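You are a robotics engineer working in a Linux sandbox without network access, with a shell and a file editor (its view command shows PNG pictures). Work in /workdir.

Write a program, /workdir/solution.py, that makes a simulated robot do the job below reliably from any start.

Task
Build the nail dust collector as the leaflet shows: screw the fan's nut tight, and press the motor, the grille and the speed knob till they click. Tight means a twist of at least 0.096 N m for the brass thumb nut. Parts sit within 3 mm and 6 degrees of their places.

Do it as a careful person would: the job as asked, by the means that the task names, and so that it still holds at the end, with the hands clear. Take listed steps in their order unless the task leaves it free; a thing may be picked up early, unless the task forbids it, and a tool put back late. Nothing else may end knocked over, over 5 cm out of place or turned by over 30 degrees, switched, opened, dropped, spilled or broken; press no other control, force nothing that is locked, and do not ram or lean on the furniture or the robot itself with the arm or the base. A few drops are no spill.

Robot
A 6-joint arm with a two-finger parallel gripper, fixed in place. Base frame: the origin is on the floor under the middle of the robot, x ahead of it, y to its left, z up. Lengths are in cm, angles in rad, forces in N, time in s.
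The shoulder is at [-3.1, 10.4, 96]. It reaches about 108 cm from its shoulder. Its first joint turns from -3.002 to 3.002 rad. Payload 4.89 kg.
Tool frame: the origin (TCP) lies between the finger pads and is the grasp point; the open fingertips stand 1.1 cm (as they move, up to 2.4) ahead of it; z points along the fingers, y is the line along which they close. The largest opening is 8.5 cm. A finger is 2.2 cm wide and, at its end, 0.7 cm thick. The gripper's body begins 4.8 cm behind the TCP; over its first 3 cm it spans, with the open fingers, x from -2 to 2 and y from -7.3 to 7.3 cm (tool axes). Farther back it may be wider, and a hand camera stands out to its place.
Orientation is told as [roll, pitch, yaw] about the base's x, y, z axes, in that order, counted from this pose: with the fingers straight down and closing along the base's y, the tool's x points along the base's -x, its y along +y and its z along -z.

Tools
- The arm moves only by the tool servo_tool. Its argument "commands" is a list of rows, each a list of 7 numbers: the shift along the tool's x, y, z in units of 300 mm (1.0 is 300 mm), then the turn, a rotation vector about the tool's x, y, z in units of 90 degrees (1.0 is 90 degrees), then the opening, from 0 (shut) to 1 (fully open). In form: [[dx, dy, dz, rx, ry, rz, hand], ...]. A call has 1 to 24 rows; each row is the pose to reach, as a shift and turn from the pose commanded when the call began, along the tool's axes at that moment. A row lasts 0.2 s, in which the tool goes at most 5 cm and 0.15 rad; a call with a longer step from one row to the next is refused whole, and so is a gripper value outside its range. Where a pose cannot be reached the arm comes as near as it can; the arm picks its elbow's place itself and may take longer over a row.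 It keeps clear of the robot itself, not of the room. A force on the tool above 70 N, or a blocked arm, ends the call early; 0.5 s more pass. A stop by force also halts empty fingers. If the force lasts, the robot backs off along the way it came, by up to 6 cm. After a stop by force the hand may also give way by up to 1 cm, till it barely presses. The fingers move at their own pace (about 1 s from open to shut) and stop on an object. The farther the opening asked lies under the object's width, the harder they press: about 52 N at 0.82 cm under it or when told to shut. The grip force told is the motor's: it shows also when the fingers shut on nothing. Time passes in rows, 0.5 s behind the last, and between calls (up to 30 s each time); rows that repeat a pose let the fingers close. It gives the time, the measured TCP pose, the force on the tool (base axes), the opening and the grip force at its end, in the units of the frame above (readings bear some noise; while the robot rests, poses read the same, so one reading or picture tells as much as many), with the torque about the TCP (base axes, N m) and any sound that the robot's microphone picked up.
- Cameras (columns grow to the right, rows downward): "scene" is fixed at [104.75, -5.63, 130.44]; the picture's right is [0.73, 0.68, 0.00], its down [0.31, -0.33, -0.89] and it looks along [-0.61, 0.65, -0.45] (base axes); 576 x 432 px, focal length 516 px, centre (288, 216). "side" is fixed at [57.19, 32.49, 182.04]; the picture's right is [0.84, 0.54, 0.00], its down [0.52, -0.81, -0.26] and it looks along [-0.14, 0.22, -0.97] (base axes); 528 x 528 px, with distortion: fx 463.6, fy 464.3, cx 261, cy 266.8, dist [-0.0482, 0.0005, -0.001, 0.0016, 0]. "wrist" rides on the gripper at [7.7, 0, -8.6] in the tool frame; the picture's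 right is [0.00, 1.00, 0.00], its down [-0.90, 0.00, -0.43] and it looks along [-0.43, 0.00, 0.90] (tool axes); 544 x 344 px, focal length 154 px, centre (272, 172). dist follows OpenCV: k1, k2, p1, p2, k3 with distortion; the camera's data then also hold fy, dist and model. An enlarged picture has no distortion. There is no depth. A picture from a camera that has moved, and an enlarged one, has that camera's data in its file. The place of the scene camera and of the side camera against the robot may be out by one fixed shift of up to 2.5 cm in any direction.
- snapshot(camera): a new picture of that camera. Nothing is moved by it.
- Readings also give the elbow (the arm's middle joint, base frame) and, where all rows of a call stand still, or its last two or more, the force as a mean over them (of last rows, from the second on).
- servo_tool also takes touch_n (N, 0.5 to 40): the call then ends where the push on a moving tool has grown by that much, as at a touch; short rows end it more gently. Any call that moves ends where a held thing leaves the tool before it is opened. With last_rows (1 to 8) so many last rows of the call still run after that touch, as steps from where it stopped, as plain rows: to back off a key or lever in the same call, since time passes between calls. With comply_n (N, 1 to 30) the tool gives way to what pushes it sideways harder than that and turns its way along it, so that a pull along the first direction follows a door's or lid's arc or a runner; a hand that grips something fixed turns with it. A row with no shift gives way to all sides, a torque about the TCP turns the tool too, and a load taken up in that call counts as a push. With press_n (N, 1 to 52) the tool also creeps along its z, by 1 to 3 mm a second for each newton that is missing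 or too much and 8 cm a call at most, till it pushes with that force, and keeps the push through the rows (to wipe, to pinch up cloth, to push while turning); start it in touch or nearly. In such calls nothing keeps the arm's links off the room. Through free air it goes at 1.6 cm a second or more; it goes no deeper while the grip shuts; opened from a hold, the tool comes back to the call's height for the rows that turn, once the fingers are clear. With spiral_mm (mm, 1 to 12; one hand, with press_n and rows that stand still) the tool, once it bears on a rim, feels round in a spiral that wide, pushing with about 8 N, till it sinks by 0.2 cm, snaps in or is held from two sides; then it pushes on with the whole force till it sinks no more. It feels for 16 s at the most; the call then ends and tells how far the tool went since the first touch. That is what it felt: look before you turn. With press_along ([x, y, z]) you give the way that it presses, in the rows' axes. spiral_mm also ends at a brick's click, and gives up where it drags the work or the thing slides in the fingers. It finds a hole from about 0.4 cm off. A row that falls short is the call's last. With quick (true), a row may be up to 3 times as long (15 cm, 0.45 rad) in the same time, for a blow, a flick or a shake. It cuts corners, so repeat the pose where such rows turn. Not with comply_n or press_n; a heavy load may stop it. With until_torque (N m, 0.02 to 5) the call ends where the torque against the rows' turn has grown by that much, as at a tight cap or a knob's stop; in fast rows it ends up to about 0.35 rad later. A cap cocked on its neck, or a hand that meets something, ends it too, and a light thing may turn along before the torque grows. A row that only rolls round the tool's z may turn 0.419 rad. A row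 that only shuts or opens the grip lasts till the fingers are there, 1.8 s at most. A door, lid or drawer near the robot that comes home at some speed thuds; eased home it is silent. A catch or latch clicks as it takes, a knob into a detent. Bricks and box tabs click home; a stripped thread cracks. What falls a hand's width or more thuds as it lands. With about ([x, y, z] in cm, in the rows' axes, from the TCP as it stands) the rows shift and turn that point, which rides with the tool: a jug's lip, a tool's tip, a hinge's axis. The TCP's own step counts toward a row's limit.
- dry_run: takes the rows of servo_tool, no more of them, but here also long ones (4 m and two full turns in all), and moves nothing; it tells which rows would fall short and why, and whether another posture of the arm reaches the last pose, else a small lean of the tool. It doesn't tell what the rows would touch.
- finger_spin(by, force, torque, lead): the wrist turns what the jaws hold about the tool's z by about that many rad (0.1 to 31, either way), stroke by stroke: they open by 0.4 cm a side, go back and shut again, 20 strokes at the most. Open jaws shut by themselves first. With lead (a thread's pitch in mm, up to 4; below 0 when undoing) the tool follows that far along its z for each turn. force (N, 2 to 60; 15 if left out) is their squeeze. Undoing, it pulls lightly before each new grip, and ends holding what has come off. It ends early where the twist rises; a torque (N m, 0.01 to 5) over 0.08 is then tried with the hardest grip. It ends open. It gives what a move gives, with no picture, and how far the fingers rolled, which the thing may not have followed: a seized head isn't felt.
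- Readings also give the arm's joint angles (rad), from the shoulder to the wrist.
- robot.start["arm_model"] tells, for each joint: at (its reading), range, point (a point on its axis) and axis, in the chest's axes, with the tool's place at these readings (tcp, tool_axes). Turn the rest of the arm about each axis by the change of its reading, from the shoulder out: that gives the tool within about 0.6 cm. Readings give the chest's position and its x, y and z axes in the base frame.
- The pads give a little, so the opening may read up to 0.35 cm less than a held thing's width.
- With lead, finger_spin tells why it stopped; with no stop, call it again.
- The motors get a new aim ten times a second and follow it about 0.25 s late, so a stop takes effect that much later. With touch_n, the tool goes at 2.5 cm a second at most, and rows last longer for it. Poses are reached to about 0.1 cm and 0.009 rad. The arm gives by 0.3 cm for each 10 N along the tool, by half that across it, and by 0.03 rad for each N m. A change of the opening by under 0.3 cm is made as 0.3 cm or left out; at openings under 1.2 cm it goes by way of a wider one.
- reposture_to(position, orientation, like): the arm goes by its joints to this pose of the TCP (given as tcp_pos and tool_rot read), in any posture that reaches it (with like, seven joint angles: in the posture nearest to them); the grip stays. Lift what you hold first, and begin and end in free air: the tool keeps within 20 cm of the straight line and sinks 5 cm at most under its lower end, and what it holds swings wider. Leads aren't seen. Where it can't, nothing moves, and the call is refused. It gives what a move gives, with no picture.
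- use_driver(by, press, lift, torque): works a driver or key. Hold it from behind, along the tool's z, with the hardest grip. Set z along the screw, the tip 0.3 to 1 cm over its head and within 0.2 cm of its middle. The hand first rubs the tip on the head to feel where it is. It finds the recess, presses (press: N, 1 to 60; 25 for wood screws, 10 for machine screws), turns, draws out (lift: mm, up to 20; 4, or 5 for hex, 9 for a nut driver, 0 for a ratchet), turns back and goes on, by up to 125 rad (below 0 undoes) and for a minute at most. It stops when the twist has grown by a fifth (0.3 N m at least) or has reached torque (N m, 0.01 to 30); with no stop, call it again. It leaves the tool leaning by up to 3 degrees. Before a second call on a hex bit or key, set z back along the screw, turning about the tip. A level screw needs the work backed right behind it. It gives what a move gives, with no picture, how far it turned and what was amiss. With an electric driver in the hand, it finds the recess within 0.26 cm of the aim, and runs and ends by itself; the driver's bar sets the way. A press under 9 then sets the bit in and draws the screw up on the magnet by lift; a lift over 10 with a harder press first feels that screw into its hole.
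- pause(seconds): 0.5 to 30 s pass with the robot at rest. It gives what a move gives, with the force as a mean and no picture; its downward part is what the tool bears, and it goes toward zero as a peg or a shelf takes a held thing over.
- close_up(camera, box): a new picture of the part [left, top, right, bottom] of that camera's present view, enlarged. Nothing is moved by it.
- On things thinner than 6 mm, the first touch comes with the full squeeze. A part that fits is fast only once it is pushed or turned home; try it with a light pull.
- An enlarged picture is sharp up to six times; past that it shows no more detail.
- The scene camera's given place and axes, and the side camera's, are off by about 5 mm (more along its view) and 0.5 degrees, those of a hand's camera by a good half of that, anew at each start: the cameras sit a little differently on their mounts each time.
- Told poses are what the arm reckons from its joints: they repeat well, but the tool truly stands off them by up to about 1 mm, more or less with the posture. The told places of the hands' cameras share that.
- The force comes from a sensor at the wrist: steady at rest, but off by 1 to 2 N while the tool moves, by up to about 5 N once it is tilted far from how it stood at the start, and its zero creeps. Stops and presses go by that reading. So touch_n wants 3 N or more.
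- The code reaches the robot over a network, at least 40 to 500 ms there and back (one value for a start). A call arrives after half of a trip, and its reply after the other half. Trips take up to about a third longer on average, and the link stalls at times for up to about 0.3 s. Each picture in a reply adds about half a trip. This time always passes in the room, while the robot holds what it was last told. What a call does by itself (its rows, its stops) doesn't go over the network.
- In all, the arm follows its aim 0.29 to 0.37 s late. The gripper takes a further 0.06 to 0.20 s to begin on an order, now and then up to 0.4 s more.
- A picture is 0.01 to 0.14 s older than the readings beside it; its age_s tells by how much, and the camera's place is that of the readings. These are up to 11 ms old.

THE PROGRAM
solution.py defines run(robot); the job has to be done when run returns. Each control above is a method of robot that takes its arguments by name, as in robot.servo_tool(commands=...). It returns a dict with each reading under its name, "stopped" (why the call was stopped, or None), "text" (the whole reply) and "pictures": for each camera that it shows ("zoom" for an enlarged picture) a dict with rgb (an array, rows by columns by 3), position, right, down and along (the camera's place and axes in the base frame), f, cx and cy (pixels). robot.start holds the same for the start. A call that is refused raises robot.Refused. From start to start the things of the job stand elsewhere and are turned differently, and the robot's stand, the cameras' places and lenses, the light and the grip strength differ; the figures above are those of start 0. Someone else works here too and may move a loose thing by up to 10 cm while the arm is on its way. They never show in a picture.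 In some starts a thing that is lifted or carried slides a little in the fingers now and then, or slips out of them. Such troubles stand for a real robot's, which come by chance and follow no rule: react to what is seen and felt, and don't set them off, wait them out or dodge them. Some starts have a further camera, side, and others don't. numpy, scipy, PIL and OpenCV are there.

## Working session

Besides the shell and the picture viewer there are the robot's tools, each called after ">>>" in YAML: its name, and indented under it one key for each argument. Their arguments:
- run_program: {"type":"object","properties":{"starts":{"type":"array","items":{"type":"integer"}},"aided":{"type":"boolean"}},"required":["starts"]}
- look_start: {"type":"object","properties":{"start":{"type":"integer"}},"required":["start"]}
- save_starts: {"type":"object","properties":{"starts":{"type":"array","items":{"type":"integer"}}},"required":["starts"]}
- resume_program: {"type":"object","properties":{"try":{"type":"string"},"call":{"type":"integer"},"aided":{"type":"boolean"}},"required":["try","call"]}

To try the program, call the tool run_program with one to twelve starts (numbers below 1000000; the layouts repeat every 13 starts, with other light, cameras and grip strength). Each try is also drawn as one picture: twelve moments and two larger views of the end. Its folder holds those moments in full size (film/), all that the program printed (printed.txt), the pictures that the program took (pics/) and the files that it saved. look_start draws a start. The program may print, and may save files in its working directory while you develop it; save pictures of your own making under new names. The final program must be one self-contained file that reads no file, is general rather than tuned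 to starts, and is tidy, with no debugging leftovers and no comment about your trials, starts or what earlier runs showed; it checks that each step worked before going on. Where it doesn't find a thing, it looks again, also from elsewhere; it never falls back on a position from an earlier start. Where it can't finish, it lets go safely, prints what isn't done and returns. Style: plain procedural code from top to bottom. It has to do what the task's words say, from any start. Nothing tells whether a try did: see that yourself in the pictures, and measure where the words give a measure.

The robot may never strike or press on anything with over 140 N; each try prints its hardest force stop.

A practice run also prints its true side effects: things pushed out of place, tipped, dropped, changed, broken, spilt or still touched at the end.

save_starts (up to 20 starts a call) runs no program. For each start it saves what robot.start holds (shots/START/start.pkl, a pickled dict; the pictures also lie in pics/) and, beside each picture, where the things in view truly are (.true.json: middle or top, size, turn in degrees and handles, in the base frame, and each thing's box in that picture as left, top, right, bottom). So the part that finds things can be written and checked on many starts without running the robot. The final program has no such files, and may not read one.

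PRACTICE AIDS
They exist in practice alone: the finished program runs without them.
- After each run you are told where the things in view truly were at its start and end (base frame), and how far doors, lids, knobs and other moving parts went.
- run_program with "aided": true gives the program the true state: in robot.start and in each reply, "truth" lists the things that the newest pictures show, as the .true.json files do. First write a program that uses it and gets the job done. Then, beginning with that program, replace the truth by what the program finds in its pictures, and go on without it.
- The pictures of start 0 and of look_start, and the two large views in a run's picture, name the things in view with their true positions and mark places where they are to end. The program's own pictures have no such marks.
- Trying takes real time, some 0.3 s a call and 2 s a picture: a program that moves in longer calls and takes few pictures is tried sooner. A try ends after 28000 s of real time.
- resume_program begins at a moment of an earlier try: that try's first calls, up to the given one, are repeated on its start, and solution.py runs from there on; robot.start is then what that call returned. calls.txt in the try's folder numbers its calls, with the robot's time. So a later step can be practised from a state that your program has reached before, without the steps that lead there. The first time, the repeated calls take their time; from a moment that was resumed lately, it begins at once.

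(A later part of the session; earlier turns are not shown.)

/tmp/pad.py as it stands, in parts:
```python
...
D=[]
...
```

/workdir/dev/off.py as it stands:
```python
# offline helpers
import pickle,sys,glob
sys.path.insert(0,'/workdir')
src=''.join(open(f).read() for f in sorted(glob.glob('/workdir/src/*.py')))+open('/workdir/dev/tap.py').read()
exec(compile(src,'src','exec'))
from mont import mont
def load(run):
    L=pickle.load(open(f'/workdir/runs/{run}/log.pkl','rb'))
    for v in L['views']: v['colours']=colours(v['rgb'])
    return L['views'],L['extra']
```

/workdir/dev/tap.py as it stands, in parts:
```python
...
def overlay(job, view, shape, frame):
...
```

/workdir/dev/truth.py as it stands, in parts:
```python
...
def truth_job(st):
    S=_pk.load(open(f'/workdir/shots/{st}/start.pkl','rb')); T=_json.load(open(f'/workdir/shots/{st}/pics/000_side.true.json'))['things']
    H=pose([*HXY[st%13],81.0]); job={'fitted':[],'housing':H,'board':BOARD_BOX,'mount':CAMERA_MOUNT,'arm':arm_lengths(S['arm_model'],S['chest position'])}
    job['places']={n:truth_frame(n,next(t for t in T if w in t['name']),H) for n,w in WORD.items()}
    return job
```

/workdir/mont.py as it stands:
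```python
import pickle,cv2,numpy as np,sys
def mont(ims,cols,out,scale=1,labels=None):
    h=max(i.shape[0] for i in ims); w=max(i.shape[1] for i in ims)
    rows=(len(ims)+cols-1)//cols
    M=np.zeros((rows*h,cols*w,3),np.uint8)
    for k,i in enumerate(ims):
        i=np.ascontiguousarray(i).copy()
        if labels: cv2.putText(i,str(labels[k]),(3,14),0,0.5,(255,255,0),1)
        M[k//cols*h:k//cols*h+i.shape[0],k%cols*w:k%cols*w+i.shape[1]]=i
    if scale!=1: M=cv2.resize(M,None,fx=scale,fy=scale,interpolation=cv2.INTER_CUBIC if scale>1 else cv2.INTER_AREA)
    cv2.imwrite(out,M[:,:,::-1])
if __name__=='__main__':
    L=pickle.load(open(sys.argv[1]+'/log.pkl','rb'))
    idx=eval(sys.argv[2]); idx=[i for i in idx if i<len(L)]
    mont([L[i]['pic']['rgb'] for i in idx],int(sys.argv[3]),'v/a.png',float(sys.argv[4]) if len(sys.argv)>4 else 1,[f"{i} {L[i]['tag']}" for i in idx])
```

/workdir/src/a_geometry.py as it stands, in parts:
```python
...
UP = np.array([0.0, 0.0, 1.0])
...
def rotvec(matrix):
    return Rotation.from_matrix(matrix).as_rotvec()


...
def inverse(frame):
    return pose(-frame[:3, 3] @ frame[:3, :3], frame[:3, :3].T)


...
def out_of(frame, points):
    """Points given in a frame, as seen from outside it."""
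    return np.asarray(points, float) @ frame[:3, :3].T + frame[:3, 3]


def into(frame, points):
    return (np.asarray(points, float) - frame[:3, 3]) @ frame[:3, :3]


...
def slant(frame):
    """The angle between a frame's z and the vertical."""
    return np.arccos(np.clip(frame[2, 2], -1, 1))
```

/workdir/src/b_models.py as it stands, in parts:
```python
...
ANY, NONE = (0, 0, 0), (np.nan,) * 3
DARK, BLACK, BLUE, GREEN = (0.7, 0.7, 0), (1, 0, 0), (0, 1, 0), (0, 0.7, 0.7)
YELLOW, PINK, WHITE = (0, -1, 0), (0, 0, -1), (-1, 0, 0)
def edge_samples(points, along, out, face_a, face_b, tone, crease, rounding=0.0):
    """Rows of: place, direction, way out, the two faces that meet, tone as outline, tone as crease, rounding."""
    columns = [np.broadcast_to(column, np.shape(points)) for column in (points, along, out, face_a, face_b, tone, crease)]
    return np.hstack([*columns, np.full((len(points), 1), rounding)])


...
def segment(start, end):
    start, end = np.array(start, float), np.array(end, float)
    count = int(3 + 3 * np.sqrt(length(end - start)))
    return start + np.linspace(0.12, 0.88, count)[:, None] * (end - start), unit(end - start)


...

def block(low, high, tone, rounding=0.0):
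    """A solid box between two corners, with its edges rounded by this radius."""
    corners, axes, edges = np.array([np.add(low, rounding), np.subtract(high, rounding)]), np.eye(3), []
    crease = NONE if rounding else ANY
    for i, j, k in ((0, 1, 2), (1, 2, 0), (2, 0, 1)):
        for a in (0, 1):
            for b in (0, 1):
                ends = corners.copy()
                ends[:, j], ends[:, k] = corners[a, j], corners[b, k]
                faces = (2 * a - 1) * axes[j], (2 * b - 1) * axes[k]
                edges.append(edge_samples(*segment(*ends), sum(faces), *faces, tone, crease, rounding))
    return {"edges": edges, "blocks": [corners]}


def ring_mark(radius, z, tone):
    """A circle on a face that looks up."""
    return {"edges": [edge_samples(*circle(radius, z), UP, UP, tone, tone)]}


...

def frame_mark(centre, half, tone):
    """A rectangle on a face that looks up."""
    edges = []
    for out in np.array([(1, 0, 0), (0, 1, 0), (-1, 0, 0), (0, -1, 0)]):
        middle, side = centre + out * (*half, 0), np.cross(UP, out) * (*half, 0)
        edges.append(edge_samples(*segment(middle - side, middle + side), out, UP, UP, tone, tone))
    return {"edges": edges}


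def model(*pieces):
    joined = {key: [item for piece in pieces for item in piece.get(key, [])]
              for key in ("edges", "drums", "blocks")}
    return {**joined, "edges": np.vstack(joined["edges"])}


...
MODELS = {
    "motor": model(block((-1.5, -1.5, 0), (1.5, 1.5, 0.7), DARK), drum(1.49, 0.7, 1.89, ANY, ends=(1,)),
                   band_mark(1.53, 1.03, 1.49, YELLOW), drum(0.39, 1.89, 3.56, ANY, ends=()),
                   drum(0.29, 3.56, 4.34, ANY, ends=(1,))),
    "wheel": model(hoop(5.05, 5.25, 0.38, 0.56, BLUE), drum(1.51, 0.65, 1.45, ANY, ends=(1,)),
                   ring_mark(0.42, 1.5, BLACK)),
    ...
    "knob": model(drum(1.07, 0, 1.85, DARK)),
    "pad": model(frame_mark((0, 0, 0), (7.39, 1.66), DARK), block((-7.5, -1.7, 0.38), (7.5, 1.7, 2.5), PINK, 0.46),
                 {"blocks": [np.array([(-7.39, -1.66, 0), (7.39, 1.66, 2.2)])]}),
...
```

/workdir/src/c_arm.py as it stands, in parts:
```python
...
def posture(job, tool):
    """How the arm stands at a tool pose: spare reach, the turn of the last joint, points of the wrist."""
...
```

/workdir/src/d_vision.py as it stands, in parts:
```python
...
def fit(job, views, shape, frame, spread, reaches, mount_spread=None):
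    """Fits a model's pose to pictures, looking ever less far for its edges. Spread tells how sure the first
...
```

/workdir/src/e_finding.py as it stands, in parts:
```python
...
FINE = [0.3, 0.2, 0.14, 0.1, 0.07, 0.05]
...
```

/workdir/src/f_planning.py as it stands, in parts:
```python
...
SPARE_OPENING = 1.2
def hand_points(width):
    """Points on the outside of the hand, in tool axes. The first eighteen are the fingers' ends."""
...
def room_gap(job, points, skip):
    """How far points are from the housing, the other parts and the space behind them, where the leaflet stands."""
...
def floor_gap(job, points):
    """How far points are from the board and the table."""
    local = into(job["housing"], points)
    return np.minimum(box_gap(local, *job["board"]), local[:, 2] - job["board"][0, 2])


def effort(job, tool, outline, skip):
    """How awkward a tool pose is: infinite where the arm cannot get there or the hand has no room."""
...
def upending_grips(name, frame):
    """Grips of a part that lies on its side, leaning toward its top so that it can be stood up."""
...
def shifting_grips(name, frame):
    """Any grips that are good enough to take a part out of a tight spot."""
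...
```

View /workdir/v/a.png

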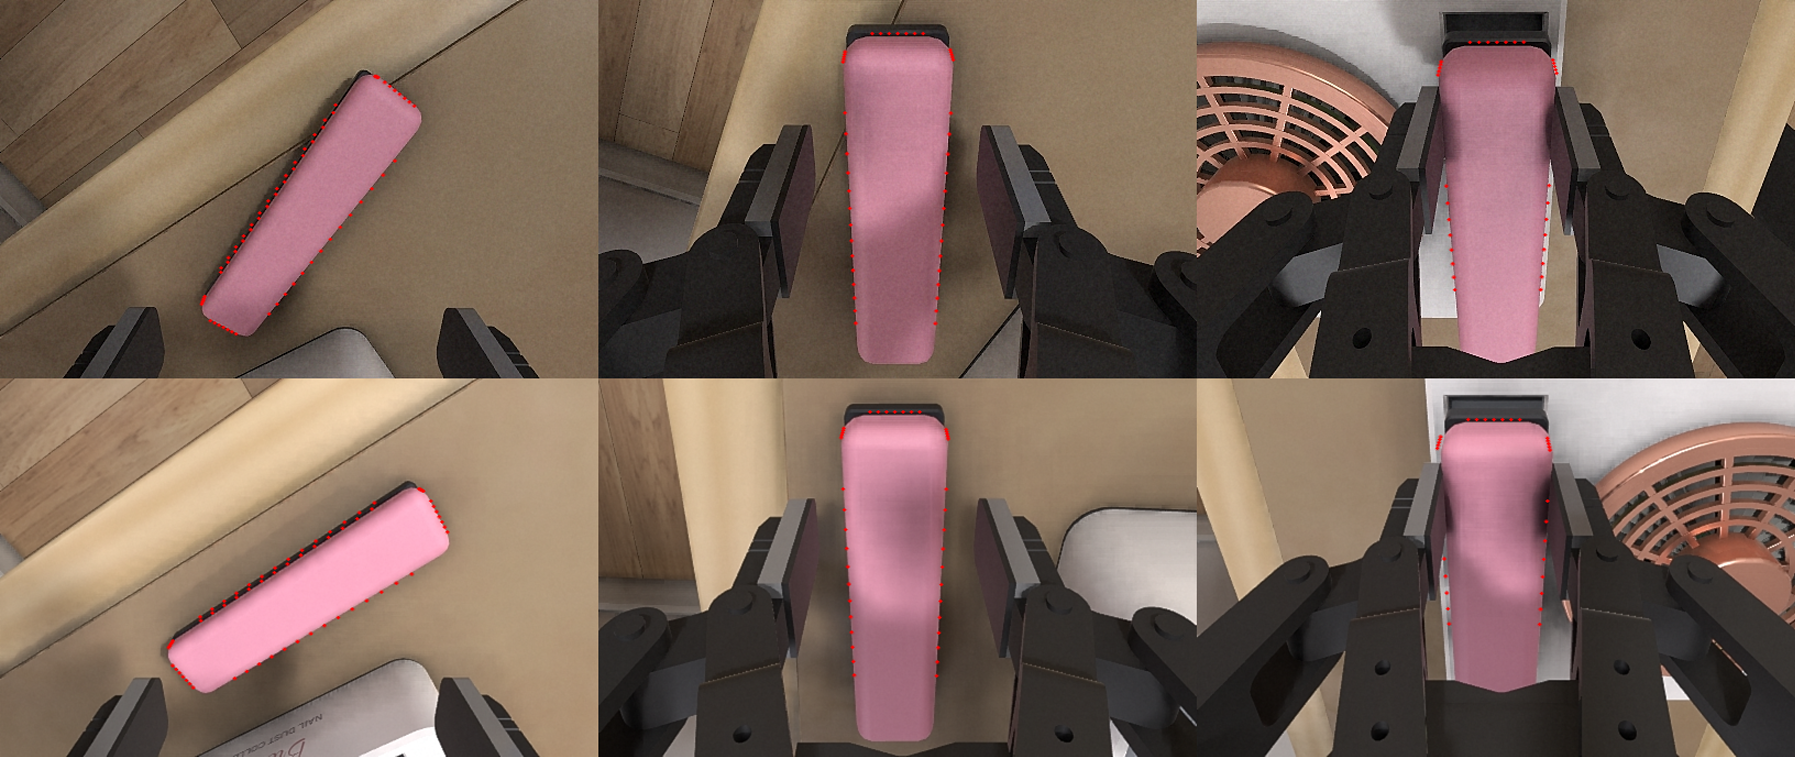

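```bash
cd /workdir && cat > /tmp/pad2.py <<'E'
exec(open('/tmp/pad.py').read().split("def mk")[0])
def mk(bx,by,cx,cy,lo,hi,r):
    k=r*.3+.03
    base=block((-bx,-by,0),(bx,by,1),DARK); e=[x for x in base['edges'] if x[0,2]<1e-6 and abs(x[0,5])<.5]
    return model({'edges':e}, block((-cx, -cy, lo), (cx, cy, hi), PINK, r))
def ev(p,show=False):
    M=mk(*p); out=[]
    for job,L,h,E in D:
        F,q=fit(job,L,M,L[0]['F'],[.2]*3+[.02]*3,FINE)
        held=h['held']@inverse(L[0]['F'])@F
        G,qh=fit(job,[h],M,h['tool']@held,[.25]*3+[.05]*3,[.5,.4]+FINE)
        S,qs=fit(job,E,M,E[0]['F'],[.2]*3+[.02]*3,FINE)
        d=(inverse(h['tool'])@G)[:3,3]-held[:3,3]
        e=inverse(h['tool'])@G; a=rotvec(e[:3,:3]@held[:3,:3].T)
        out.append([q,qh,qs,*d,a[1],into(job['housing'],F[:3,3])[2],*into(job['housing'],S[:3,3]),slant(F),slant(S)])
    out=np.array(out)
    if show: print(out.round(2))
    return out
def sc(p):
    o=ev(p); e=o.mean(0); return 2*e[0]+e[1]+.5*e[2]-np.abs(o[:,3]).mean()-.5*np.abs(o[:,5]).mean()-abs(e[7]+6.2),e
p=[7.4,1.62,7.5,1.7,.7,2.5,.55]; best,e=sc(p); print(best,e)
lim=[(7.3,7.52),(1.5,1.72),(7.4,7.55),(1.62,1.74),(.3,1),(2.35,2.6),(.3,.8)]
for step in (.1,.05,.03):
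  for it in range(2):
    for i in range(7):
        for s in (1,-1):
            while True:
                q=list(p); q[i]=round(q[i]+s*step*(.5 if i in(0,1,2,3) else 1),3)
                if not lim[i][0]<=q[i]<=lim[i][1]: break
                v,ee=sc(q)
                if v>best+1e-3: p,best,e=q,v,ee
                else: break
    print(p,round(best,3),e)
ev(p,True)
M=mk(*p); ims=[]
for job,L,h,E in D[1:3]:
    F,q=fit(job,L,M,L[0]['F'],[.2]*3+[.02]*3,FINE)
    ims+= [overlay(job,v,M,F) for v in L[1:]]+[overlay(job,h,M,h['tool']@h['held']@inverse(L[0]['F'])@F)]
mont(ims,3,'/workdir/v/a.png',1.1,['']*6)
E
python3 /tmp/pad2.py
```

```text
2.546549645419737 [ 0.787  0.747  0.871 -0.093  0.019  0.154 -0.015 -6.189 -0.03  -9.332 -0.767  0.02   0.018]
[7.45, 1.67, 7.55, 1.7, 0.3, 2.5, 0.65] 2.734 [ 0.836  0.777  0.923 -0.051  0.019  0.099  0.008 -6.145 -0.019 -9.312 -0.718  0.017  0.015]
[7.5, 1.67, 7.55, 1.7, 0.3, 2.6, 0.65] 2.809 [ 0.855  0.787  0.906 -0.04   0.018  0.131  0.012 -6.209 -0.019 -9.311 -0.805  0.019  0.015]
[7.5, 1.695, 7.55, 1.7, 0.3, 2.6, 0.65] 2.817 [ 0.857  0.787  0.906 -0.041  0.016  0.137  0.011 -6.202 -0.019 -9.311 -0.805  0.022  0.015]
[7.5, 1.695, 7.55, 1.7, 0.3, 2.6, 0.65] 2.817 [ 0.857  0.787  0.906 -0.041  0.016  0.137  0.011 -6.202 -0.019 -9.311 -0.805  0.022  0.015]
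[7.515, 1.68, 7.55, 1.7, 0.3, 2.6, 0.65] 2.826 [ 0.859  0.794  0.906 -0.038  0.017  0.138  0.011 -6.202 -0.019 -9.311 -0.805  0.021  0.015]
[7.515, 1.68, 7.55, 1.7, 0.3, 2.6, 0.65] 2.826 [ 0.859  0.794  0.906 -0.038  0.017  0.138  0.011 -6.202 -0.019 -9.311 -0.805  0.021  0.015]
[[ 0.76  0.79  0.89 -0.06  0.01  0.05  0.   -6.26 -0.07 -9.33 -0.84  0.03  0.01]
 [ 0.93  0.83  0.9  -0.14 -0.01  0.16  0.01 -6.17  0.05 -9.34 -0.82  0.02  0.01]
 [ 0.88  0.78  0.86 -0.09  0.07  0.15 -0.   -6.14 -0.04 -9.32 -0.79  0.02  0.01]
 [ 0.84  0.79  0.94 -0.06  0.04  0.1   0.01 -6.19 -0.03 -9.28 -0.79  0.    0.  ]
 [ 0.8   0.79  0.93 -0.01  0.04  0.08  0.01 -6.19 -0.06 -9.32 -0.8   0.04  0.01]
 [ 0.92  0.79  0.91 -0.12  0.01  0.1  -0.   -6.17 -0.02 -9.25 -0.77  0.02  0.01]
 [ 0.81  0.71  0.94  0.09 -0.02  0.34  0.02 -6.25 -0.   -9.29 -0.84  0.    0.01]
 [ 0.94  0.79  0.87  0.   -0.    0.14  0.02 -6.18  0.02 -9.28 -0.75  0.04  0.01]
 [ 0.84  0.88  0.92  0.04  0.01  0.13  0.04 -6.26 -0.01 -9.39 -0.85  0.01  0.05]]
```

View /workdir/v/a.png

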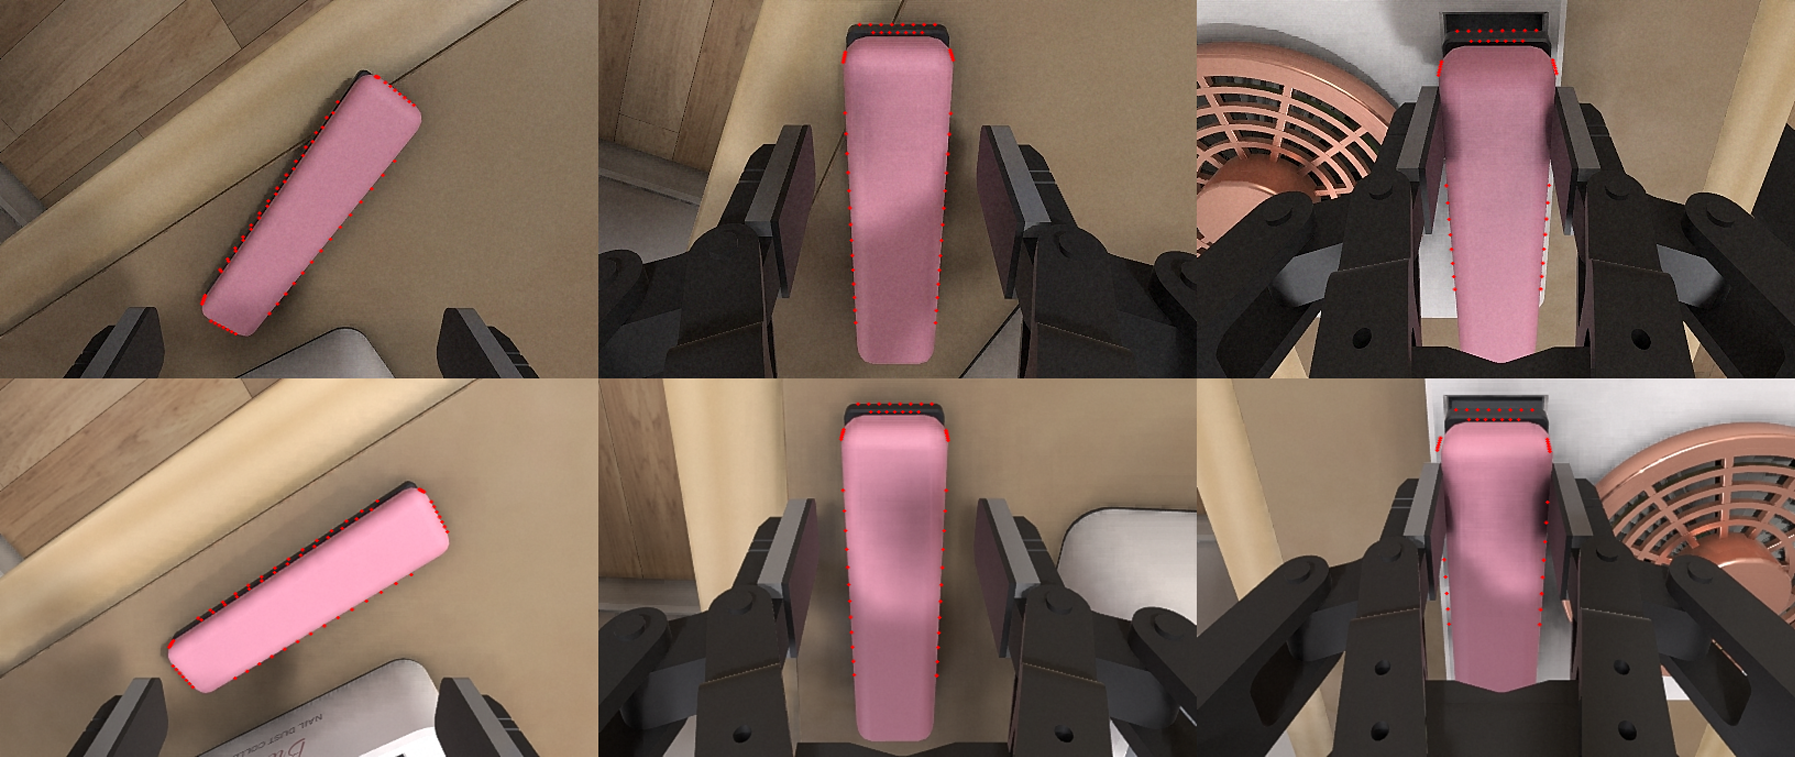

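```bash
cd /workdir && python3 - <<'E'
s=open('/tmp/pad2.py').read()
a=s.index('def mk'); b=s.index('def ev')
s=s[:a]+'''def skirt(half,z,tone):
    edges=[]
    for out in np.array([(1, 0, 0), (0, 1, 0), (-1, 0, 0), (0, -1, 0)]):
        middle, side = z*UP + out * (*half, 0), np.cross(UP, out) * (half[0]-.3,half[1]-.3, 0)
        edges.append(edge_samples(*segment(middle - side, middle + side), -UP, out, out, tone, tone))
    return {"edges": edges}
def mk(bx,by,cx,cy,lo,hi,r,mx,my):
    c=block((-cx, -cy, 0), (cx, cy, hi), PINK, r); c['edges']=[x for x in c['edges'] if x[:,2].min()>hi-r-1e-6]
    return model(skirt((bx,by),0,DARK),skirt((mx,my),lo,PINK),c)
'''+s[b:]
s=s.replace("p=[7.4,1.62,7.5,1.7,.7,2.5,.55]","p=[7.45,1.66,7.5,1.7,.8,2.5,.55,7.5,1.7]").replace("(.3,.8)]","(.3,.8),(7.3,7.55),(1.55,1.74)]").replace("range(7)","range(9)").replace("in(0,1,2,3)","in(0,1,2,3,7,8)").replace("(.3,1)","(.5,1.2)")
open('/tmp/pad3.py','w').write(s); exec(s)
E
```

```text
Traceback (most recent call last):
  File "<stdin>", line 14, in <module>
  File "<string>", line 1
    exec(open('/tmp/pad.py').read().split("def skirt(half,z,tone):
                                          ^
SyntaxError: unterminated string literal (detected at line 1)
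```

View /workdir/v/a.png

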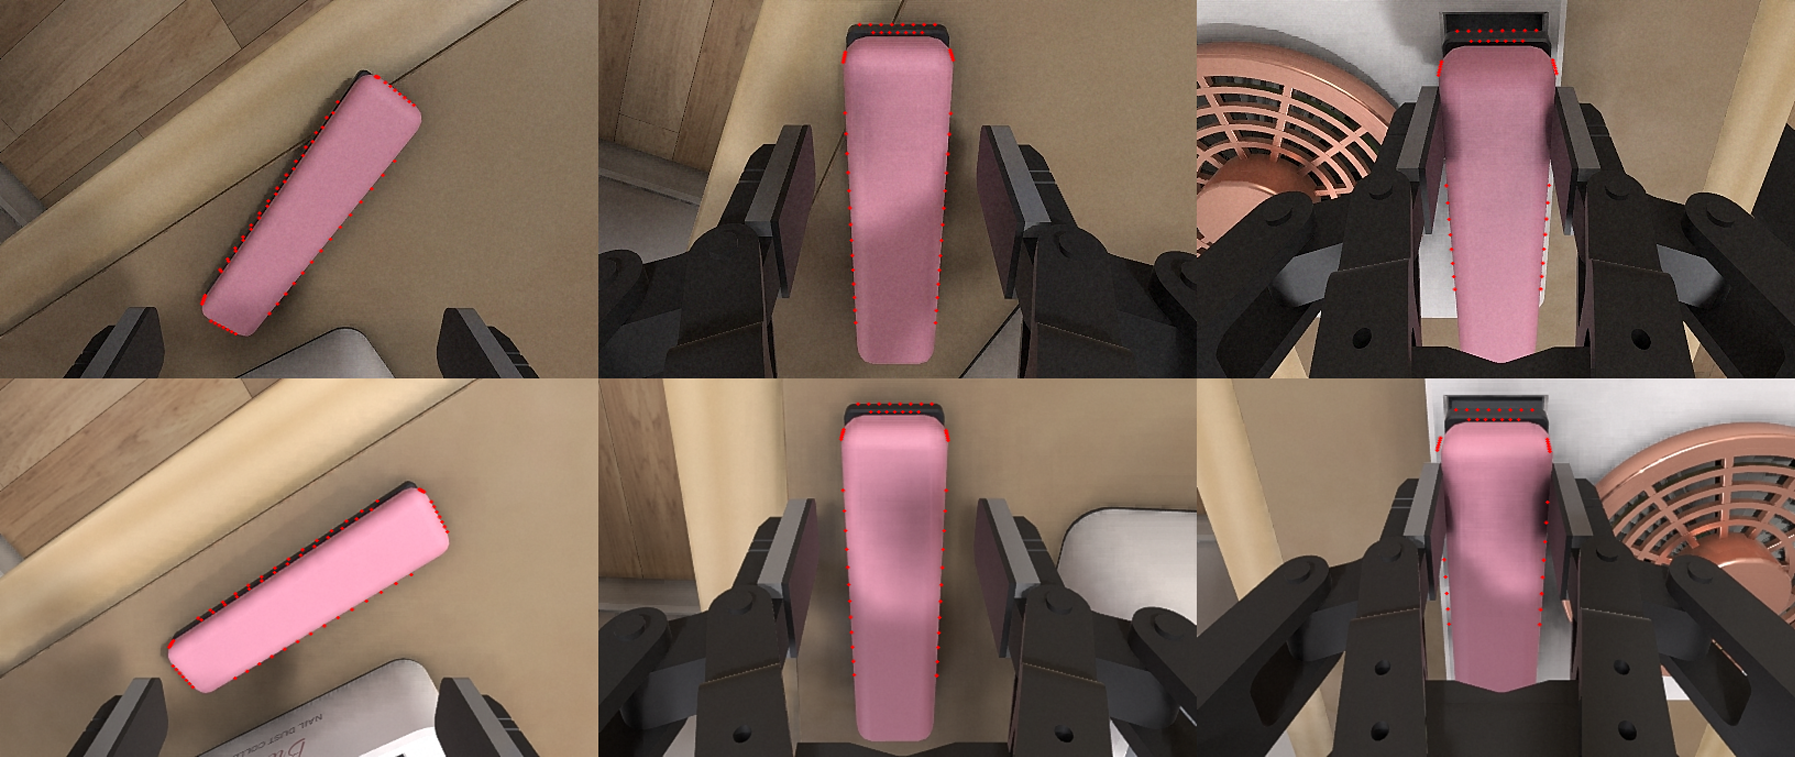

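```bash
cd /workdir && python3 - <<'E'
s=open('/tmp/pad2.py').read()
a=s.index('def mk(bx'); b=s.index('def ev')
s=s[:a]+'''def skirt(half,z,tone):
    edges=[]
    for out in np.array([(1, 0, 0), (0, 1, 0), (-1, 0, 0), (0, -1, 0)]):
        middle, side = z*UP + out * (*half, 0), np.cross(UP, out) * (half[0]-.3,half[1]-.3, 0)
        edges.append(edge_samples(*segment(middle - side, middle + side), -UP, out, out, tone, tone))
    return {"edges": edges}
def mk(bx,by,cx,cy,lo,hi,r,mx,my):
    c=block((-cx, -cy, 0), (cx, cy, hi), PINK, r); c['edges']=[x for x in c['edges'] if x[:,2].min()>hi-r-1e-6]
    return model(skirt((bx,by),0,DARK),skirt((mx,my),lo,PINK),c)
'''+s[b:]
s=s.replace("p=[7.4,1.62,7.5,1.7,.7,2.5,.55]","p=[7.45,1.66,7.5,1.7,.8,2.5,.55,7.5,1.7]").replace("(.3,.8)]","(.3,.8),(7.3,7.55),(1.55,1.74)]").replace("range(7)","range(9)").replace("in(0,1,2,3)","in(0,1,2,3,7,8)").replace("(.3,1)","(.5,1.2)")
open('/tmp/pad3.py','w').write(s)
E
python3 /tmp/pad3.py
```

```text
2.6713793689153436 [ 0.829  0.745  0.912 -0.033  0.018  0.166  0.012 -6.159  0.008 -9.317 -0.732  0.018  0.009]
[7.5, 1.66, 7.55, 1.7, 0.9, 2.5, 0.55, 7.5, 1.7] 2.817 [ 0.848  0.779  0.913  0.014  0.019  0.134  0.007 -6.201  0.013 -9.309 -0.787  0.018  0.01 ]
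[7.5, 1.66, 7.55, 1.7, 0.9, 2.5, 0.55, 7.5, 1.7] 2.817 [ 0.848  0.779  0.913  0.014  0.019  0.134  0.007 -6.201  0.013 -9.309 -0.787  0.018  0.01 ]
[7.5, 1.685, 7.55, 1.7, 0.9, 2.5, 0.55, 7.5, 1.7] 2.839 [ 0.865  0.774  0.913  0.015  0.018  0.139  0.006 -6.196  0.013 -9.309 -0.787  0.021  0.01 ]
[7.5, 1.685, 7.55, 1.7, 0.9, 2.5, 0.55, 7.5, 1.7] 2.839 [ 0.865  0.774  0.913  0.015  0.018  0.139  0.006 -6.196  0.013 -9.309 -0.787  0.021  0.01 ]
[7.515, 1.685, 7.55, 1.7, 0.9, 2.5, 0.55, 7.5, 1.715] 2.854 [ 0.872  0.786  0.907  0.014  0.019  0.144  0.005 -6.189  0.013 -9.305 -0.786  0.02   0.01 ]
[7.515, 1.685, 7.55, 1.715, 0.93, 2.5, 0.55, 7.5, 1.715] 2.873 [ 0.897  0.785  0.928  0.001  0.019  0.197  0.007 -6.216  0.016 -9.31  -0.8    0.022  0.009]
[[ 0.77  0.77  0.98 -0.01 -0.01  0.1  -0.01 -6.28 -0.01 -9.34 -0.82  0.03  0.  ]
 [ 0.96  0.77  0.89 -0.07  0.    0.22  0.01 -6.18  0.07 -9.34 -0.8   0.02  0.  ]
 [ 0.92  0.71  0.88 -0.04  0.06  0.16 -0.   -6.18 -0.03 -9.31 -0.78  0.02  0.01]
 [ 0.95  0.73  0.98 -0.06  0.04  0.18  0.   -6.2  -0.   -9.28 -0.79  0.01  0.  ]
 [ 0.8   0.75  0.99 -0.    0.05  0.14  0.   -6.22 -0.02 -9.33 -0.78  0.04  0.  ]
 [ 0.96  0.83  0.88 -0.07  0.01  0.15 -0.   -6.19  0.02 -9.25 -0.79  0.01  0.01]
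 [ 0.87  0.74  0.92  0.13 -0.02  0.43  0.02 -6.24  0.03 -9.29 -0.83  0.01  0.01]
 [ 0.97  0.8   0.87  0.03  0.01  0.21  0.02 -6.18  0.07 -9.27 -0.78  0.05  0.01]
 [ 0.87  0.97  0.96  0.09  0.02  0.18  0.03 -6.27  0.03 -9.39 -0.84  0.01  0.04]]
```

```bash
cd /workdir && ls runs/015_start10 runs/015_start10/film | head -30; grep -B3 -A4 "left the tool" runs/01[345]*/dev.txt | cut -c6-210
```

```text
runs/015_start10:
calls.txt
dev.txt
film
film.png
log.pkl
pics
printed.txt
solution.py

runs/015_start10/film:
00_0s.png
01_12s.png
02_35s.png
03_60s.png
04_79s.png
05_100s.png
06_129s.png
07_154s.png
08_183s.png
09_345s.png
10_405s.png
11_473s.png
014_start3/dev.txt-[27] motor look True q0.76 at [-13.86  -5.74  -4.67] slant 1.58 ('err', array([ 0.03, -0.05, -0.06]), 91)
014_start3/dev.txt-  plan lean 34 roll -1.4 w 4.3 REST
014_start3/dev.txt-  [33] pick ok preq 0.80 w 4.28
014_start3/dev.txt:    [36] servo7  e=[-0.06  0.03  0.54] a=0.006 F=[ 1.8  0.5 -0.8] w=0.2 stopped in row 7: the held thing left the tool; the commanded pose is now the measured one
014_start3/dev.txt-  [36] touch LOST
014_start3/dev.txt-[40] motor look False q0.00 at [-13.86  -5.74  -4.67] slant 1.58 ('err', array([ 4.73,  8.75, -0.66]), 0)
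014_start3/dev.txt-[46] survey {'motor': 3}
014_start3/dev.txt-[50] motor look True q0.82 at [-17.61 -12.57  -6.13] slant 0.00 ('err', array([0.  , 0.01, 0.05]), 0)

015_start10/dev.txt-[104] guard look True q0.92 at [24.04  0.82 -6.09] slant 0.00 ('err', array([ 0.18, -0.11,  0.16]), 0)
015_start10/dev.txt-  plan lean 28 roll -0.2 w 2.4 final
015_start10/dev.txt-  [109] pick ok preq 0.82 w 2.38
015_start10/dev.txt:    [110] servo12  e=[ 0.03 -0.06  1.97] a=0.003 F=[-1.5 -0.9 -0.5] w=0.0 stopped in row 11: the held thing left the tool; the commanded pose is now the measured one
015_start10/dev.txt-  [110] touch LOST
015_start10/dev.txt-[114] guard look False q0.00 at [24.04  0.82 -6.09] slant 0.00 ('err', array([20.58, -1.31, -6.34]), 8)
015_start10/dev.txt-[120] survey {'guard': 2}
015_start10/dev.txt-[124] guard look False q0.33 at [-5.01 -0.42 -5.59] slant 0.02 ('err', array([-8.48, -2.46, -5.83]), 8)

015_start5/dev.txt-[43] motor look True q0.73 at [-17.98 -13.02  -4.75] slant 1.58 ('err', array([-0.08, -0.07, -0.05]), 91)
015_start5/dev.txt-  plan lean 29 roll -1.4 w 2.96 REST
015_start5/dev.txt-  [48] pick ok preq 0.75 w 2.91
015_start5/dev.txt:    [49] servo18  e=[-0.06 -0.02  0.05] a=0.008 F=[ 0.   1.  -0.5] w=0.0 heard: thud | stopped in row 18: the held thing left the tool; the commanded pose is now the measured one
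015_start5/dev.txt-  [49] touch LOST
015_start5/dev.txt-[53] motor look False q0.01 at [-17.98 -13.02  -4.75] slant 1.58 ('err', array([ 4.82, -2.87, -0.05]), 90)
015_start5/dev.txt-[59] survey {}
015_start5/dev.txt-[63] motor look True q0.73 at [-20.53 -13.77  -4.74] slant 1.57 ('err', array([-0.09, -0.03, -0.01]), 90)

015_start9/dev.txt-[136] guard look True q0.88 at [30.95  5.57 -6.12] slant 0.00 ('err', array([0.09, 0.03, 0.11]), 0)
015_start9/dev.txt-  plan lean 41 roll -0.1 w 2.4 final
015_start9/dev.txt-  [141] pick ok preq 0.59 w 2.35
015_start9/dev.txt:    [142] servo14  e=[9.93 1.85 2.5 ] a=0.178 F=[ 1.5  0.4 -0.3] w=0.0 stopped in row 10: the held thing left the tool; the commanded pose is now the measured one
015_start9/dev.txt-  [142] touch LOST
015_start9/dev.txt-[146] guard look False q0.01 at [30.95  5.57 -6.12] slant 0.00 ('err', array([13.89, -0.47,  0.11]), 0)
015_start9/dev.txt-[152] survey {}
015_start9/dev.txt-[156] guard look True q0.90 at [17.09  5.95 -6.13] slant 0.00 ('err', array([ 0.03, -0.03,  0.1 ]), 0)
```

```bash
cd /workdir && cp -r src /tmp/src_015 && python3 - <<'E'
import re
def sub(f,a,b):
    s=open(f).read(); assert s.count(a)==1,(f,a,s.count(a)); open(f,'w').write(s.replace(a,b))
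B='src/b_models.py'
s=open(B).read()
a=s.index('def block('); b=s.index('def ring_mark')
s=s[:a]+'''def block(low, high, tone):
    """A solid box between two corners."""
    corners, axes, edges = np.array([low, high], float), np.eye(3), []
    for i, j, k in ((0, 1, 2), (1, 2, 0), (2, 0, 1)):
        for a in (0, 1):
            for b in (0, 1):
                ends = corners.copy()
                ends[:, j], ends[:, k] = corners[a, j], corners[b, k]
                faces = (2 * a - 1) * axes[j], (2 * b - 1) * axes[k]
                edges.append(edge_samples(*segment(*ends), sum(faces), *faces, tone, ANY))
    return {"edges": edges, "blocks": [corners]}


def rectangle(centre, half):
    """For each side of a level rectangle: its points, its direction and the way out."""
    for out in np.array([(1, 0, 0), (0, 1, 0), (-1, 0, 0), (0, -1, 0)]):
        middle, side = centre + out * (*half, 0), np.cross(UP, out) * (*half, 0)
        yield *segment(middle - side, middle + side), out


def cushion(half, height, rounding, tone):
    """A solid box whose upper edges are rounded."""
    core = np.subtract((*half, height), rounding)
    return {"edges": [edge_samples(points, along, out + UP, out, UP, tone, NONE, rounding)
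                      for points, along, out in rectangle(core * UP, core[:2])],
            "blocks": [np.array([core * (-1, -1, 0), core])]}


'''+s[b:]
a=s.index('def frame_mark('); b=s.index('def model(')
s=s[:a]+'''def frame_mark(centre, half, tone):
    """A rectangle on a face that looks up."""
    return {"edges": [edge_samples(points, along, out, UP, UP, tone, tone)
                      for points, along, out in rectangle(centre, half)]}


def hem_mark(half, z, tone):
    """The lower edge of a colour on the sides of a box."""
    return {"edges": [edge_samples(points, along, -UP, out, out, tone, tone)
                      for points, along, out in rectangle(z * UP, half)]}


'''+s[b:]
a=s.index('    "pad": model('); b=s.index('}\n\n# Name')
s=s[:a]+'''    "pad": model(hem_mark((7.5, 1.69), 0, DARK), hem_mark((7.5, 1.7), 0.9, PINK),
                 cushion((7.55, 1.7), 2.5, 0.55, PINK)),
'''+s[b:]
open(B,'w').write(s)
E
python3 - <<'E'
exec(open('/tmp/pad3.py').read().split("def skirt")[0])
src=open('/tmp/pad3.py').read(); exec(src[src.index('def ev'):src.index('def sc')]); mk=lambda *p: MODELS['pad']
ev([],True)
V,E=load('015_start7'); job={'mount':E['mount'],'housing':E['H']}
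W=[v for v in V if v.get('name')=='motor'][:3]
V2,E2=load('012_start20'); W2=[v for v in V2 if v.get('name')=='motor'][:2]; print(E2['T']['motor'], into(E2['H'],E2['T']['motor']['centre']))
mont([v['rgb'] for v in W]+[v['rgb'] for v in W2],3,'/workdir/v/a.png',1.1,['']*6)
E
head -12 runs/015_start7/dev.txt | cut -c1-200
```

```text
[[ 0.75  0.71  0.97  0.03 -0.    0.05 -0.   -6.26 -0.01 -9.34 -0.81  0.03  0.01]
 [ 0.95  0.72  0.9  -0.06 -0.01  0.16  0.   -6.16  0.07 -9.33 -0.79  0.01  0.  ]
 [ 0.91  0.64  0.89 -0.02  0.05  0.11 -0.   -6.16 -0.03 -9.31 -0.77  0.02  0.01]
 [ 0.83  0.66  0.97 -0.04  0.03  0.12  0.   -6.18 -0.   -9.28 -0.78  0.    0.  ]
 [ 0.77  0.69  0.93  0.01  0.03  0.08  0.   -6.2  -0.04 -9.32 -0.77  0.04  0.01]
 [ 0.94  0.73  0.89 -0.03  0.01  0.09 -0.   -6.17  0.01 -9.24 -0.77  0.01  0.01]
 [ 0.77  0.63  0.92  0.09 -0.02  0.36  0.01 -6.23  0.02 -9.29 -0.82  0.01  0.01]
 [ 0.94  0.76  0.88  0.04  0.01  0.15  0.02 -6.16  0.06 -9.27 -0.76  0.04  0.01]
 [ 0.81  0.82  0.95  0.09  0.02  0.13  0.03 -6.25  0.02 -9.39 -0.83  0.01  0.05]]
{'name': 'fan motor', 'centre': [54.6, 52.2, 75.6], 'size': [3.0, 3.0, 4.3], 'yaw': -144.0, 'tilt': 103, 'foot_top_z': [73.2, 78.0]} [  7.57  -23.49   -5.414]
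housing (array([47.035, 75.679, 80.987]), np.float64(-0.0042), array([ 0.179,  0.348, -0.481]))
[23] survey {'knob': 2}
[27] motor look False q0.24 at [  7.27 -23.27  -5.39] slant 1.44 ('err', array([ 1.45, -0.78,  0.28]), 103)
[35] survey {}
[39] motor look True q0.81 at [  9.55 -24.48  -5.  ] slant 1.78 ('err', array([ 0.02,  0.05, -0.06]), 103)
  plan lean 18 roll 2.7 w 4.3 REST
  [45] pick FAILED preq 0.83 w 5.57
[49] motor look False q0.14 at [  9.55 -24.48  -5.  ] slant 1.78 ('err', array([1.32, 0.35, 0.24]), 112)
[55] survey {'knob': 2}
[59] motor look False q0.20 at [  8.56 -24.17  -5.22] slant 1.58 ('err', array([ 0.06, -0.07,  0.45]), 112)
[67] survey {}
[71] motor look False q0.17 at [  7.43 -24.29  -6.56] slant 0.03 ('err', array([ 0.99, -0.44,  1.27]), 112)
```

View /workdir/v/a.png

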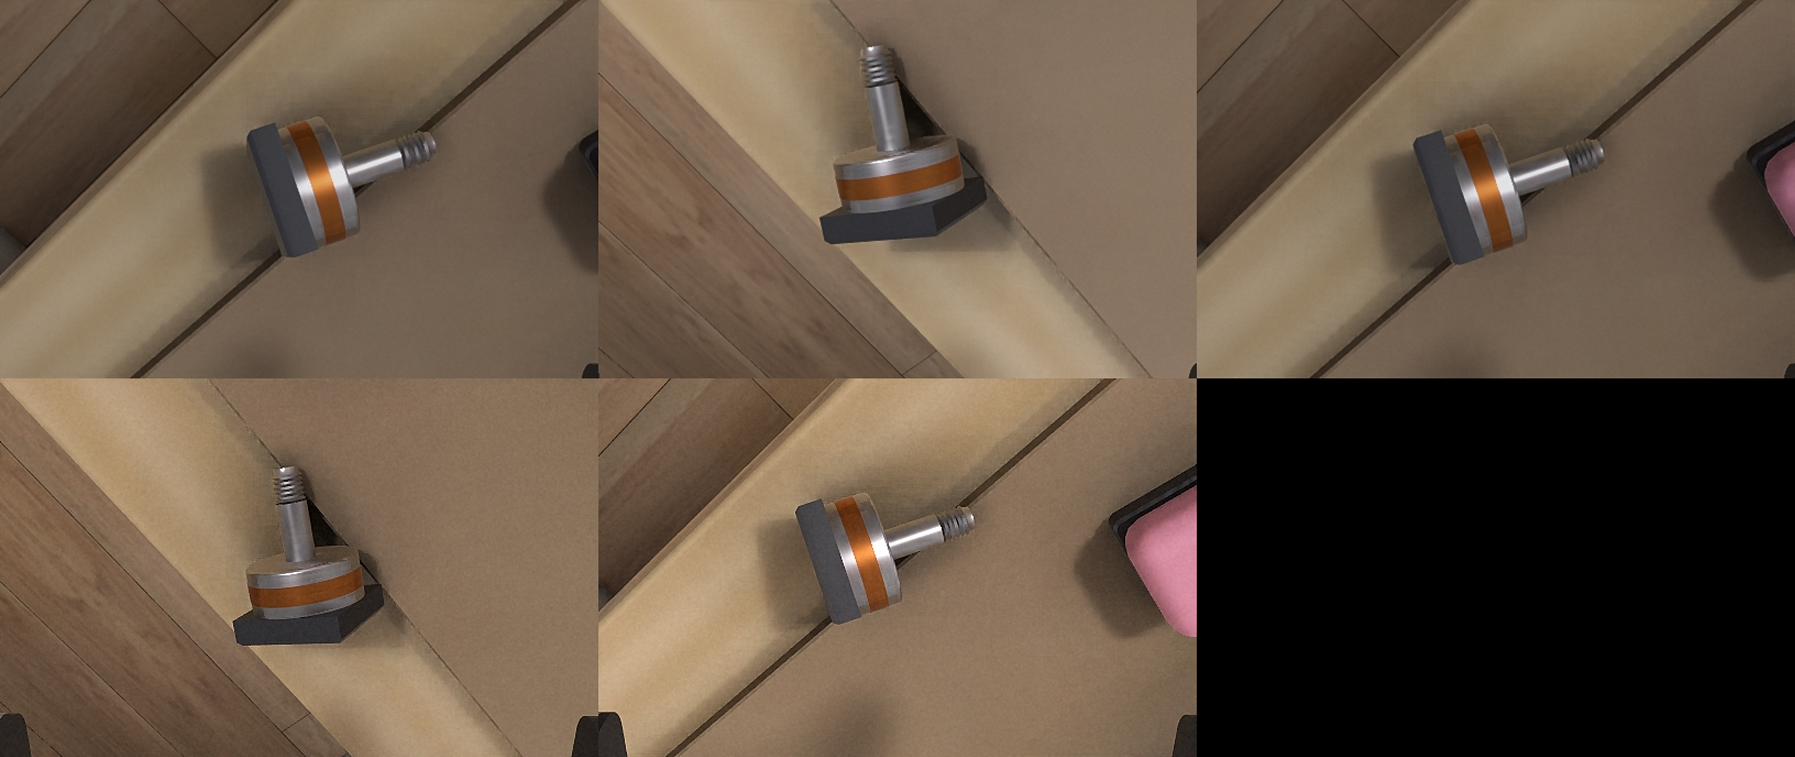

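```bash
cd /workdir && sed -n 40,46p runs/015_start7/calls.txt | cut -c1-200; python3 - <<'E'
exec(open('/workdir/dev/off.py').read()); exec(open('/workdir/dev/truth.py').read())
V,E=load('015_start7'); job=truth_job(7)
F=[v for v in V if v.get('name')=='motor' and v['n']==39][0]['F']; job['housing']=E['H']; job['places']['motor']=F
print(inverse(E['H'])@F); print({k:into(E['H'],f[:3,3]).round(1) for k,f in job['places'].items()})
def why(tool,width):
    o=hand_points(width+SPARE_OPENING); st=posture(job,tool); P=np.vstack([out_of(tool,o),st['links']]); r,f=room_gap(job,P,'motor'),floor_gap(job,P)
    return f"spare {st['spare']:.0f} roll {st['roll']:.1f} bend {st['bend']:.2f} room {r[:-3].min():.2f} floor {f[18:-3].min():.2f} tips {f[:18].min():.2f} links {r[-3:].min():.0f} {f[-3:].min():.0f} -> {effort(job,tool,o,'motor'):.1f}"
for c,t,w in upending_grips('motor',F): print('up',why(t,w))
G=shifting_grips('motor',F); C=[c+effort(job,t,hand_points(w+1.2),'motor') for c,t,w in G]
for i in np.argsort(C)[:8]: print(i,round(C[i],2),G[i][2],why(*G[i][1:]))
for i in [i for i in range(200) if G[i][0]<1.1]: print(i,round(G[i][0],2),why(*G[i][1:]))
E
```

```text
40 73.0 s servo_tool
41 73.1 s close_up
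42 76.2 s servo_tool
43 78.2 s servo_tool
44 80.7 s servo_tool
45 82.7 s servo_tool
46 86.7 s servo_tool
[[ -0.352  -0.36   -0.864   9.545]
 [ -0.846  -0.272   0.458 -24.477]
 [ -0.4     0.893  -0.209  -4.999]
 [  0.      0.      0.      1.   ]]
{'motor': array([  9.5, -24.5,  -5. ]), 'wheel': array([-22.7, -21.1,  -6.2]), 'nut': array([ 14.9, -15.1,  -6.2]), 'guard': array([24. ,  0.9, -6.2]), 'filter': array([-23.4,   3.5,  -6.2]), 'grille': array([ 28.2, -19.4,  -6.3]), 'knob': array([14.8, -7.6, -6.2]), 'pad': array([ -3.9, -17.1,  -6.2])}
up spare 24 roll 1.3 bend 0.77 room -1.14 floor 0.83 tips -0.31 links 15 19 -> inf
up spare 24 roll 1.3 bend 0.72 room -1.03 floor 0.23 tips -0.30 links 13 17 -> inf
up spare 24 roll 1.3 bend 0.66 room -0.66 floor -0.07 tips -0.29 links 12 16 -> inf
up spare 23 roll 1.3 bend 0.46 room -1.02 floor -3.31 tips -0.24 links 7 10 -> inf
up spare 22 roll 1.3 bend 0.37 room -1.00 floor -4.59 tips -0.21 links 5 7 -> inf
up spare 24 roll -1.9 bend 0.77 room 2.12 floor 0.83 tips -0.31 links 15 19 -> inf
up spare 24 roll -1.8 bend 0.72 room 1.32 floor 0.76 tips -0.30 links 13 17 -> inf
up spare 24 roll -1.8 bend 0.66 room 0.49 floor 0.68 tips -0.29 links 12 16 -> inf
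up spare 23 roll -1.8 bend 0.46 room -0.41 floor 0.37 tips -0.24 links 7 10 -> inf
up spare 22 roll -1.9 bend 0.37 room -1.01 floor -0.08 tips -0.21 links 5 7 -> inf
128 1.2 2.96 spare 21 roll 1.1 bend 1.00 room 4.77 floor 1.74 tips 0.24 links 24 27 -> 0.7
150 1.2 2.96 spare 23 roll 1.2 bend 0.98 room 5.19 floor 1.67 tips 0.20 links 22 26 -> 0.8
51 1.45 2.96 spare 23 roll -2.0 bend 0.98 room 5.19 floor 1.67 tips 0.20 links 22 26 -> 1.0
68 1.5 2.96 spare 21 roll -2.1 bend 1.00 room 4.77 floor 1.74 tips 0.24 links 24 27 -> 1.0
152 1.52 2.96 spare 27 roll 1.1 bend 0.99 room 4.65 floor 1.82 tips 0.45 links 24 24 -> 0.7
130 1.57 2.96 spare 21 roll 1.1 bend 1.00 room 5.16 floor 1.82 tips 0.33 links 25 27 -> 0.7
131 1.63 2.96 spare 21 roll 1.1 bend 1.00 room 4.39 floor 1.65 tips 0.16 links 24 27 -> 0.8
149 1.77 2.96 spare 23 roll 1.2 bend 0.98 room 4.79 floor 1.93 tips 0.46 links 22 26 -> 0.7
8 0.9 spare 24 roll -1.8 bend 0.70 room 1.09 floor 0.72 tips -0.31 links 13 17 -> inf
28 0.45 spare 24 roll -1.9 bend 0.88 room 3.63 floor 1.17 tips -0.14 links 18 22 -> inf
30 0.85 spare 24 roll -1.9 bend 0.88 room 3.30 floor 1.09 tips -0.22 links 18 22 -> inf
31 0.85 spare 24 roll -1.9 bend 0.88 room 3.84 floor 1.25 tips -0.06 links 18 22 -> inf
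44 0.8 spare 27 roll -2.0 bend 0.99 room 4.65 floor 1.82 tips 0.45 links 24 24 -> 1.0
48 0.0 spare 23 roll -2.0 bend 0.98 room 4.81 floor 1.59 tips 0.12 links 22 26 -> inf
49 1.05 spare 23 roll -2.0 bend 0.98 room 4.79 floor 1.93 tips 0.46 links 22 26 -> 1.0
50 0.4 spare 23 roll -2.0 bend 0.98 room 4.44 floor 1.50 tips 0.04 links 22 26 -> inf
51 0.4 spare 23 roll -2.0 bend 0.98 room 5.19 floor 1.67 tips 0.20 links 22 26 -> 1.0
52 0.8 spare 18 roll -1.9 bend 0.97 room 3.77 floor 1.02 tips -0.32 links 21 26 -> inf
68 0.45 spare 21 roll -2.1 bend 1.00 room 4.77 floor 1.74 tips 0.24 links 24 27 -> 1.0
70 0.85 spare 21 roll -2.0 bend 1.00 room 4.39 floor 1.65 tips 0.16 links 24 27 -> 1.1
71 0.85 spare 21 roll -2.1 bend 1.00 room 5.16 floor 1.82 tips 0.33 links 25 27 -> 1.0
88 0.9 spare 18 roll -2.2 bend 0.95 room 4.72 floor 1.34 tips -0.04 links 24 25 -> inf
108 0.9 spare 18 roll 1.0 bend 0.95 room 4.72 floor 1.34 tips -0.04 links 24 25 -> inf
128 0.45 spare 21 roll 1.1 bend 1.00 room 4.77 floor 1.74 tips 0.24 links 24 27 -> 0.7
130 0.85 spare 21 roll 1.1 bend 1.00 room 5.16 floor 1.82 tips 0.33 links 25 27 -> 0.7
131 0.85 spare 21 roll 1.1 bend 1.00 room 4.39 floor 1.65 tips 0.16 links 24 27 -> 0.8
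144 0.8 spare 18 roll 1.2 bend 0.97 room 3.62 floor 1.02 tips -0.32 links 21 26 -> inf
148 0.0 spare 23 roll 1.2 bend 0.98 room 4.81 floor 1.59 tips 0.12 links 22 26 -> inf
149 1.05 spare 23 roll 1.2 bend 0.98 room 4.79 floor 1.93 tips 0.46 links 22 26 -> 0.7
150 0.4 spare 23 roll 1.2 bend 0.98 room 5.19 floor 1.67 tips 0.20 links 22 26 -> 0.8
151 0.4 spare 23 roll 1.2 bend 0.98 room 4.44 floor 1.50 tips 0.04 links 22 26 -> inf
152 0.8 spare 27 roll 1.1 bend 0.99 room 4.65 floor 1.82 tips 0.45 links 24 24 -> 0.7
168 0.45 spare 24 roll 1.3 bend 0.88 room 1.74 floor 1.17 tips -0.14 links 18 22 -> inf
170 0.85 spare 24 roll 1.2 bend 0.88 room 1.83 floor 1.25 tips -0.06 links 18 22 -> inf
171 0.85 spare 24 roll 1.3 bend 0.88 room 1.66 floor 1.09 tips -0.22 links 18 22 -> inf
188 0.9 spare 24 roll 1.3 bend 0.70 room -1.20 floor -0.06 tips -0.31 links 13 17 -> inf
```

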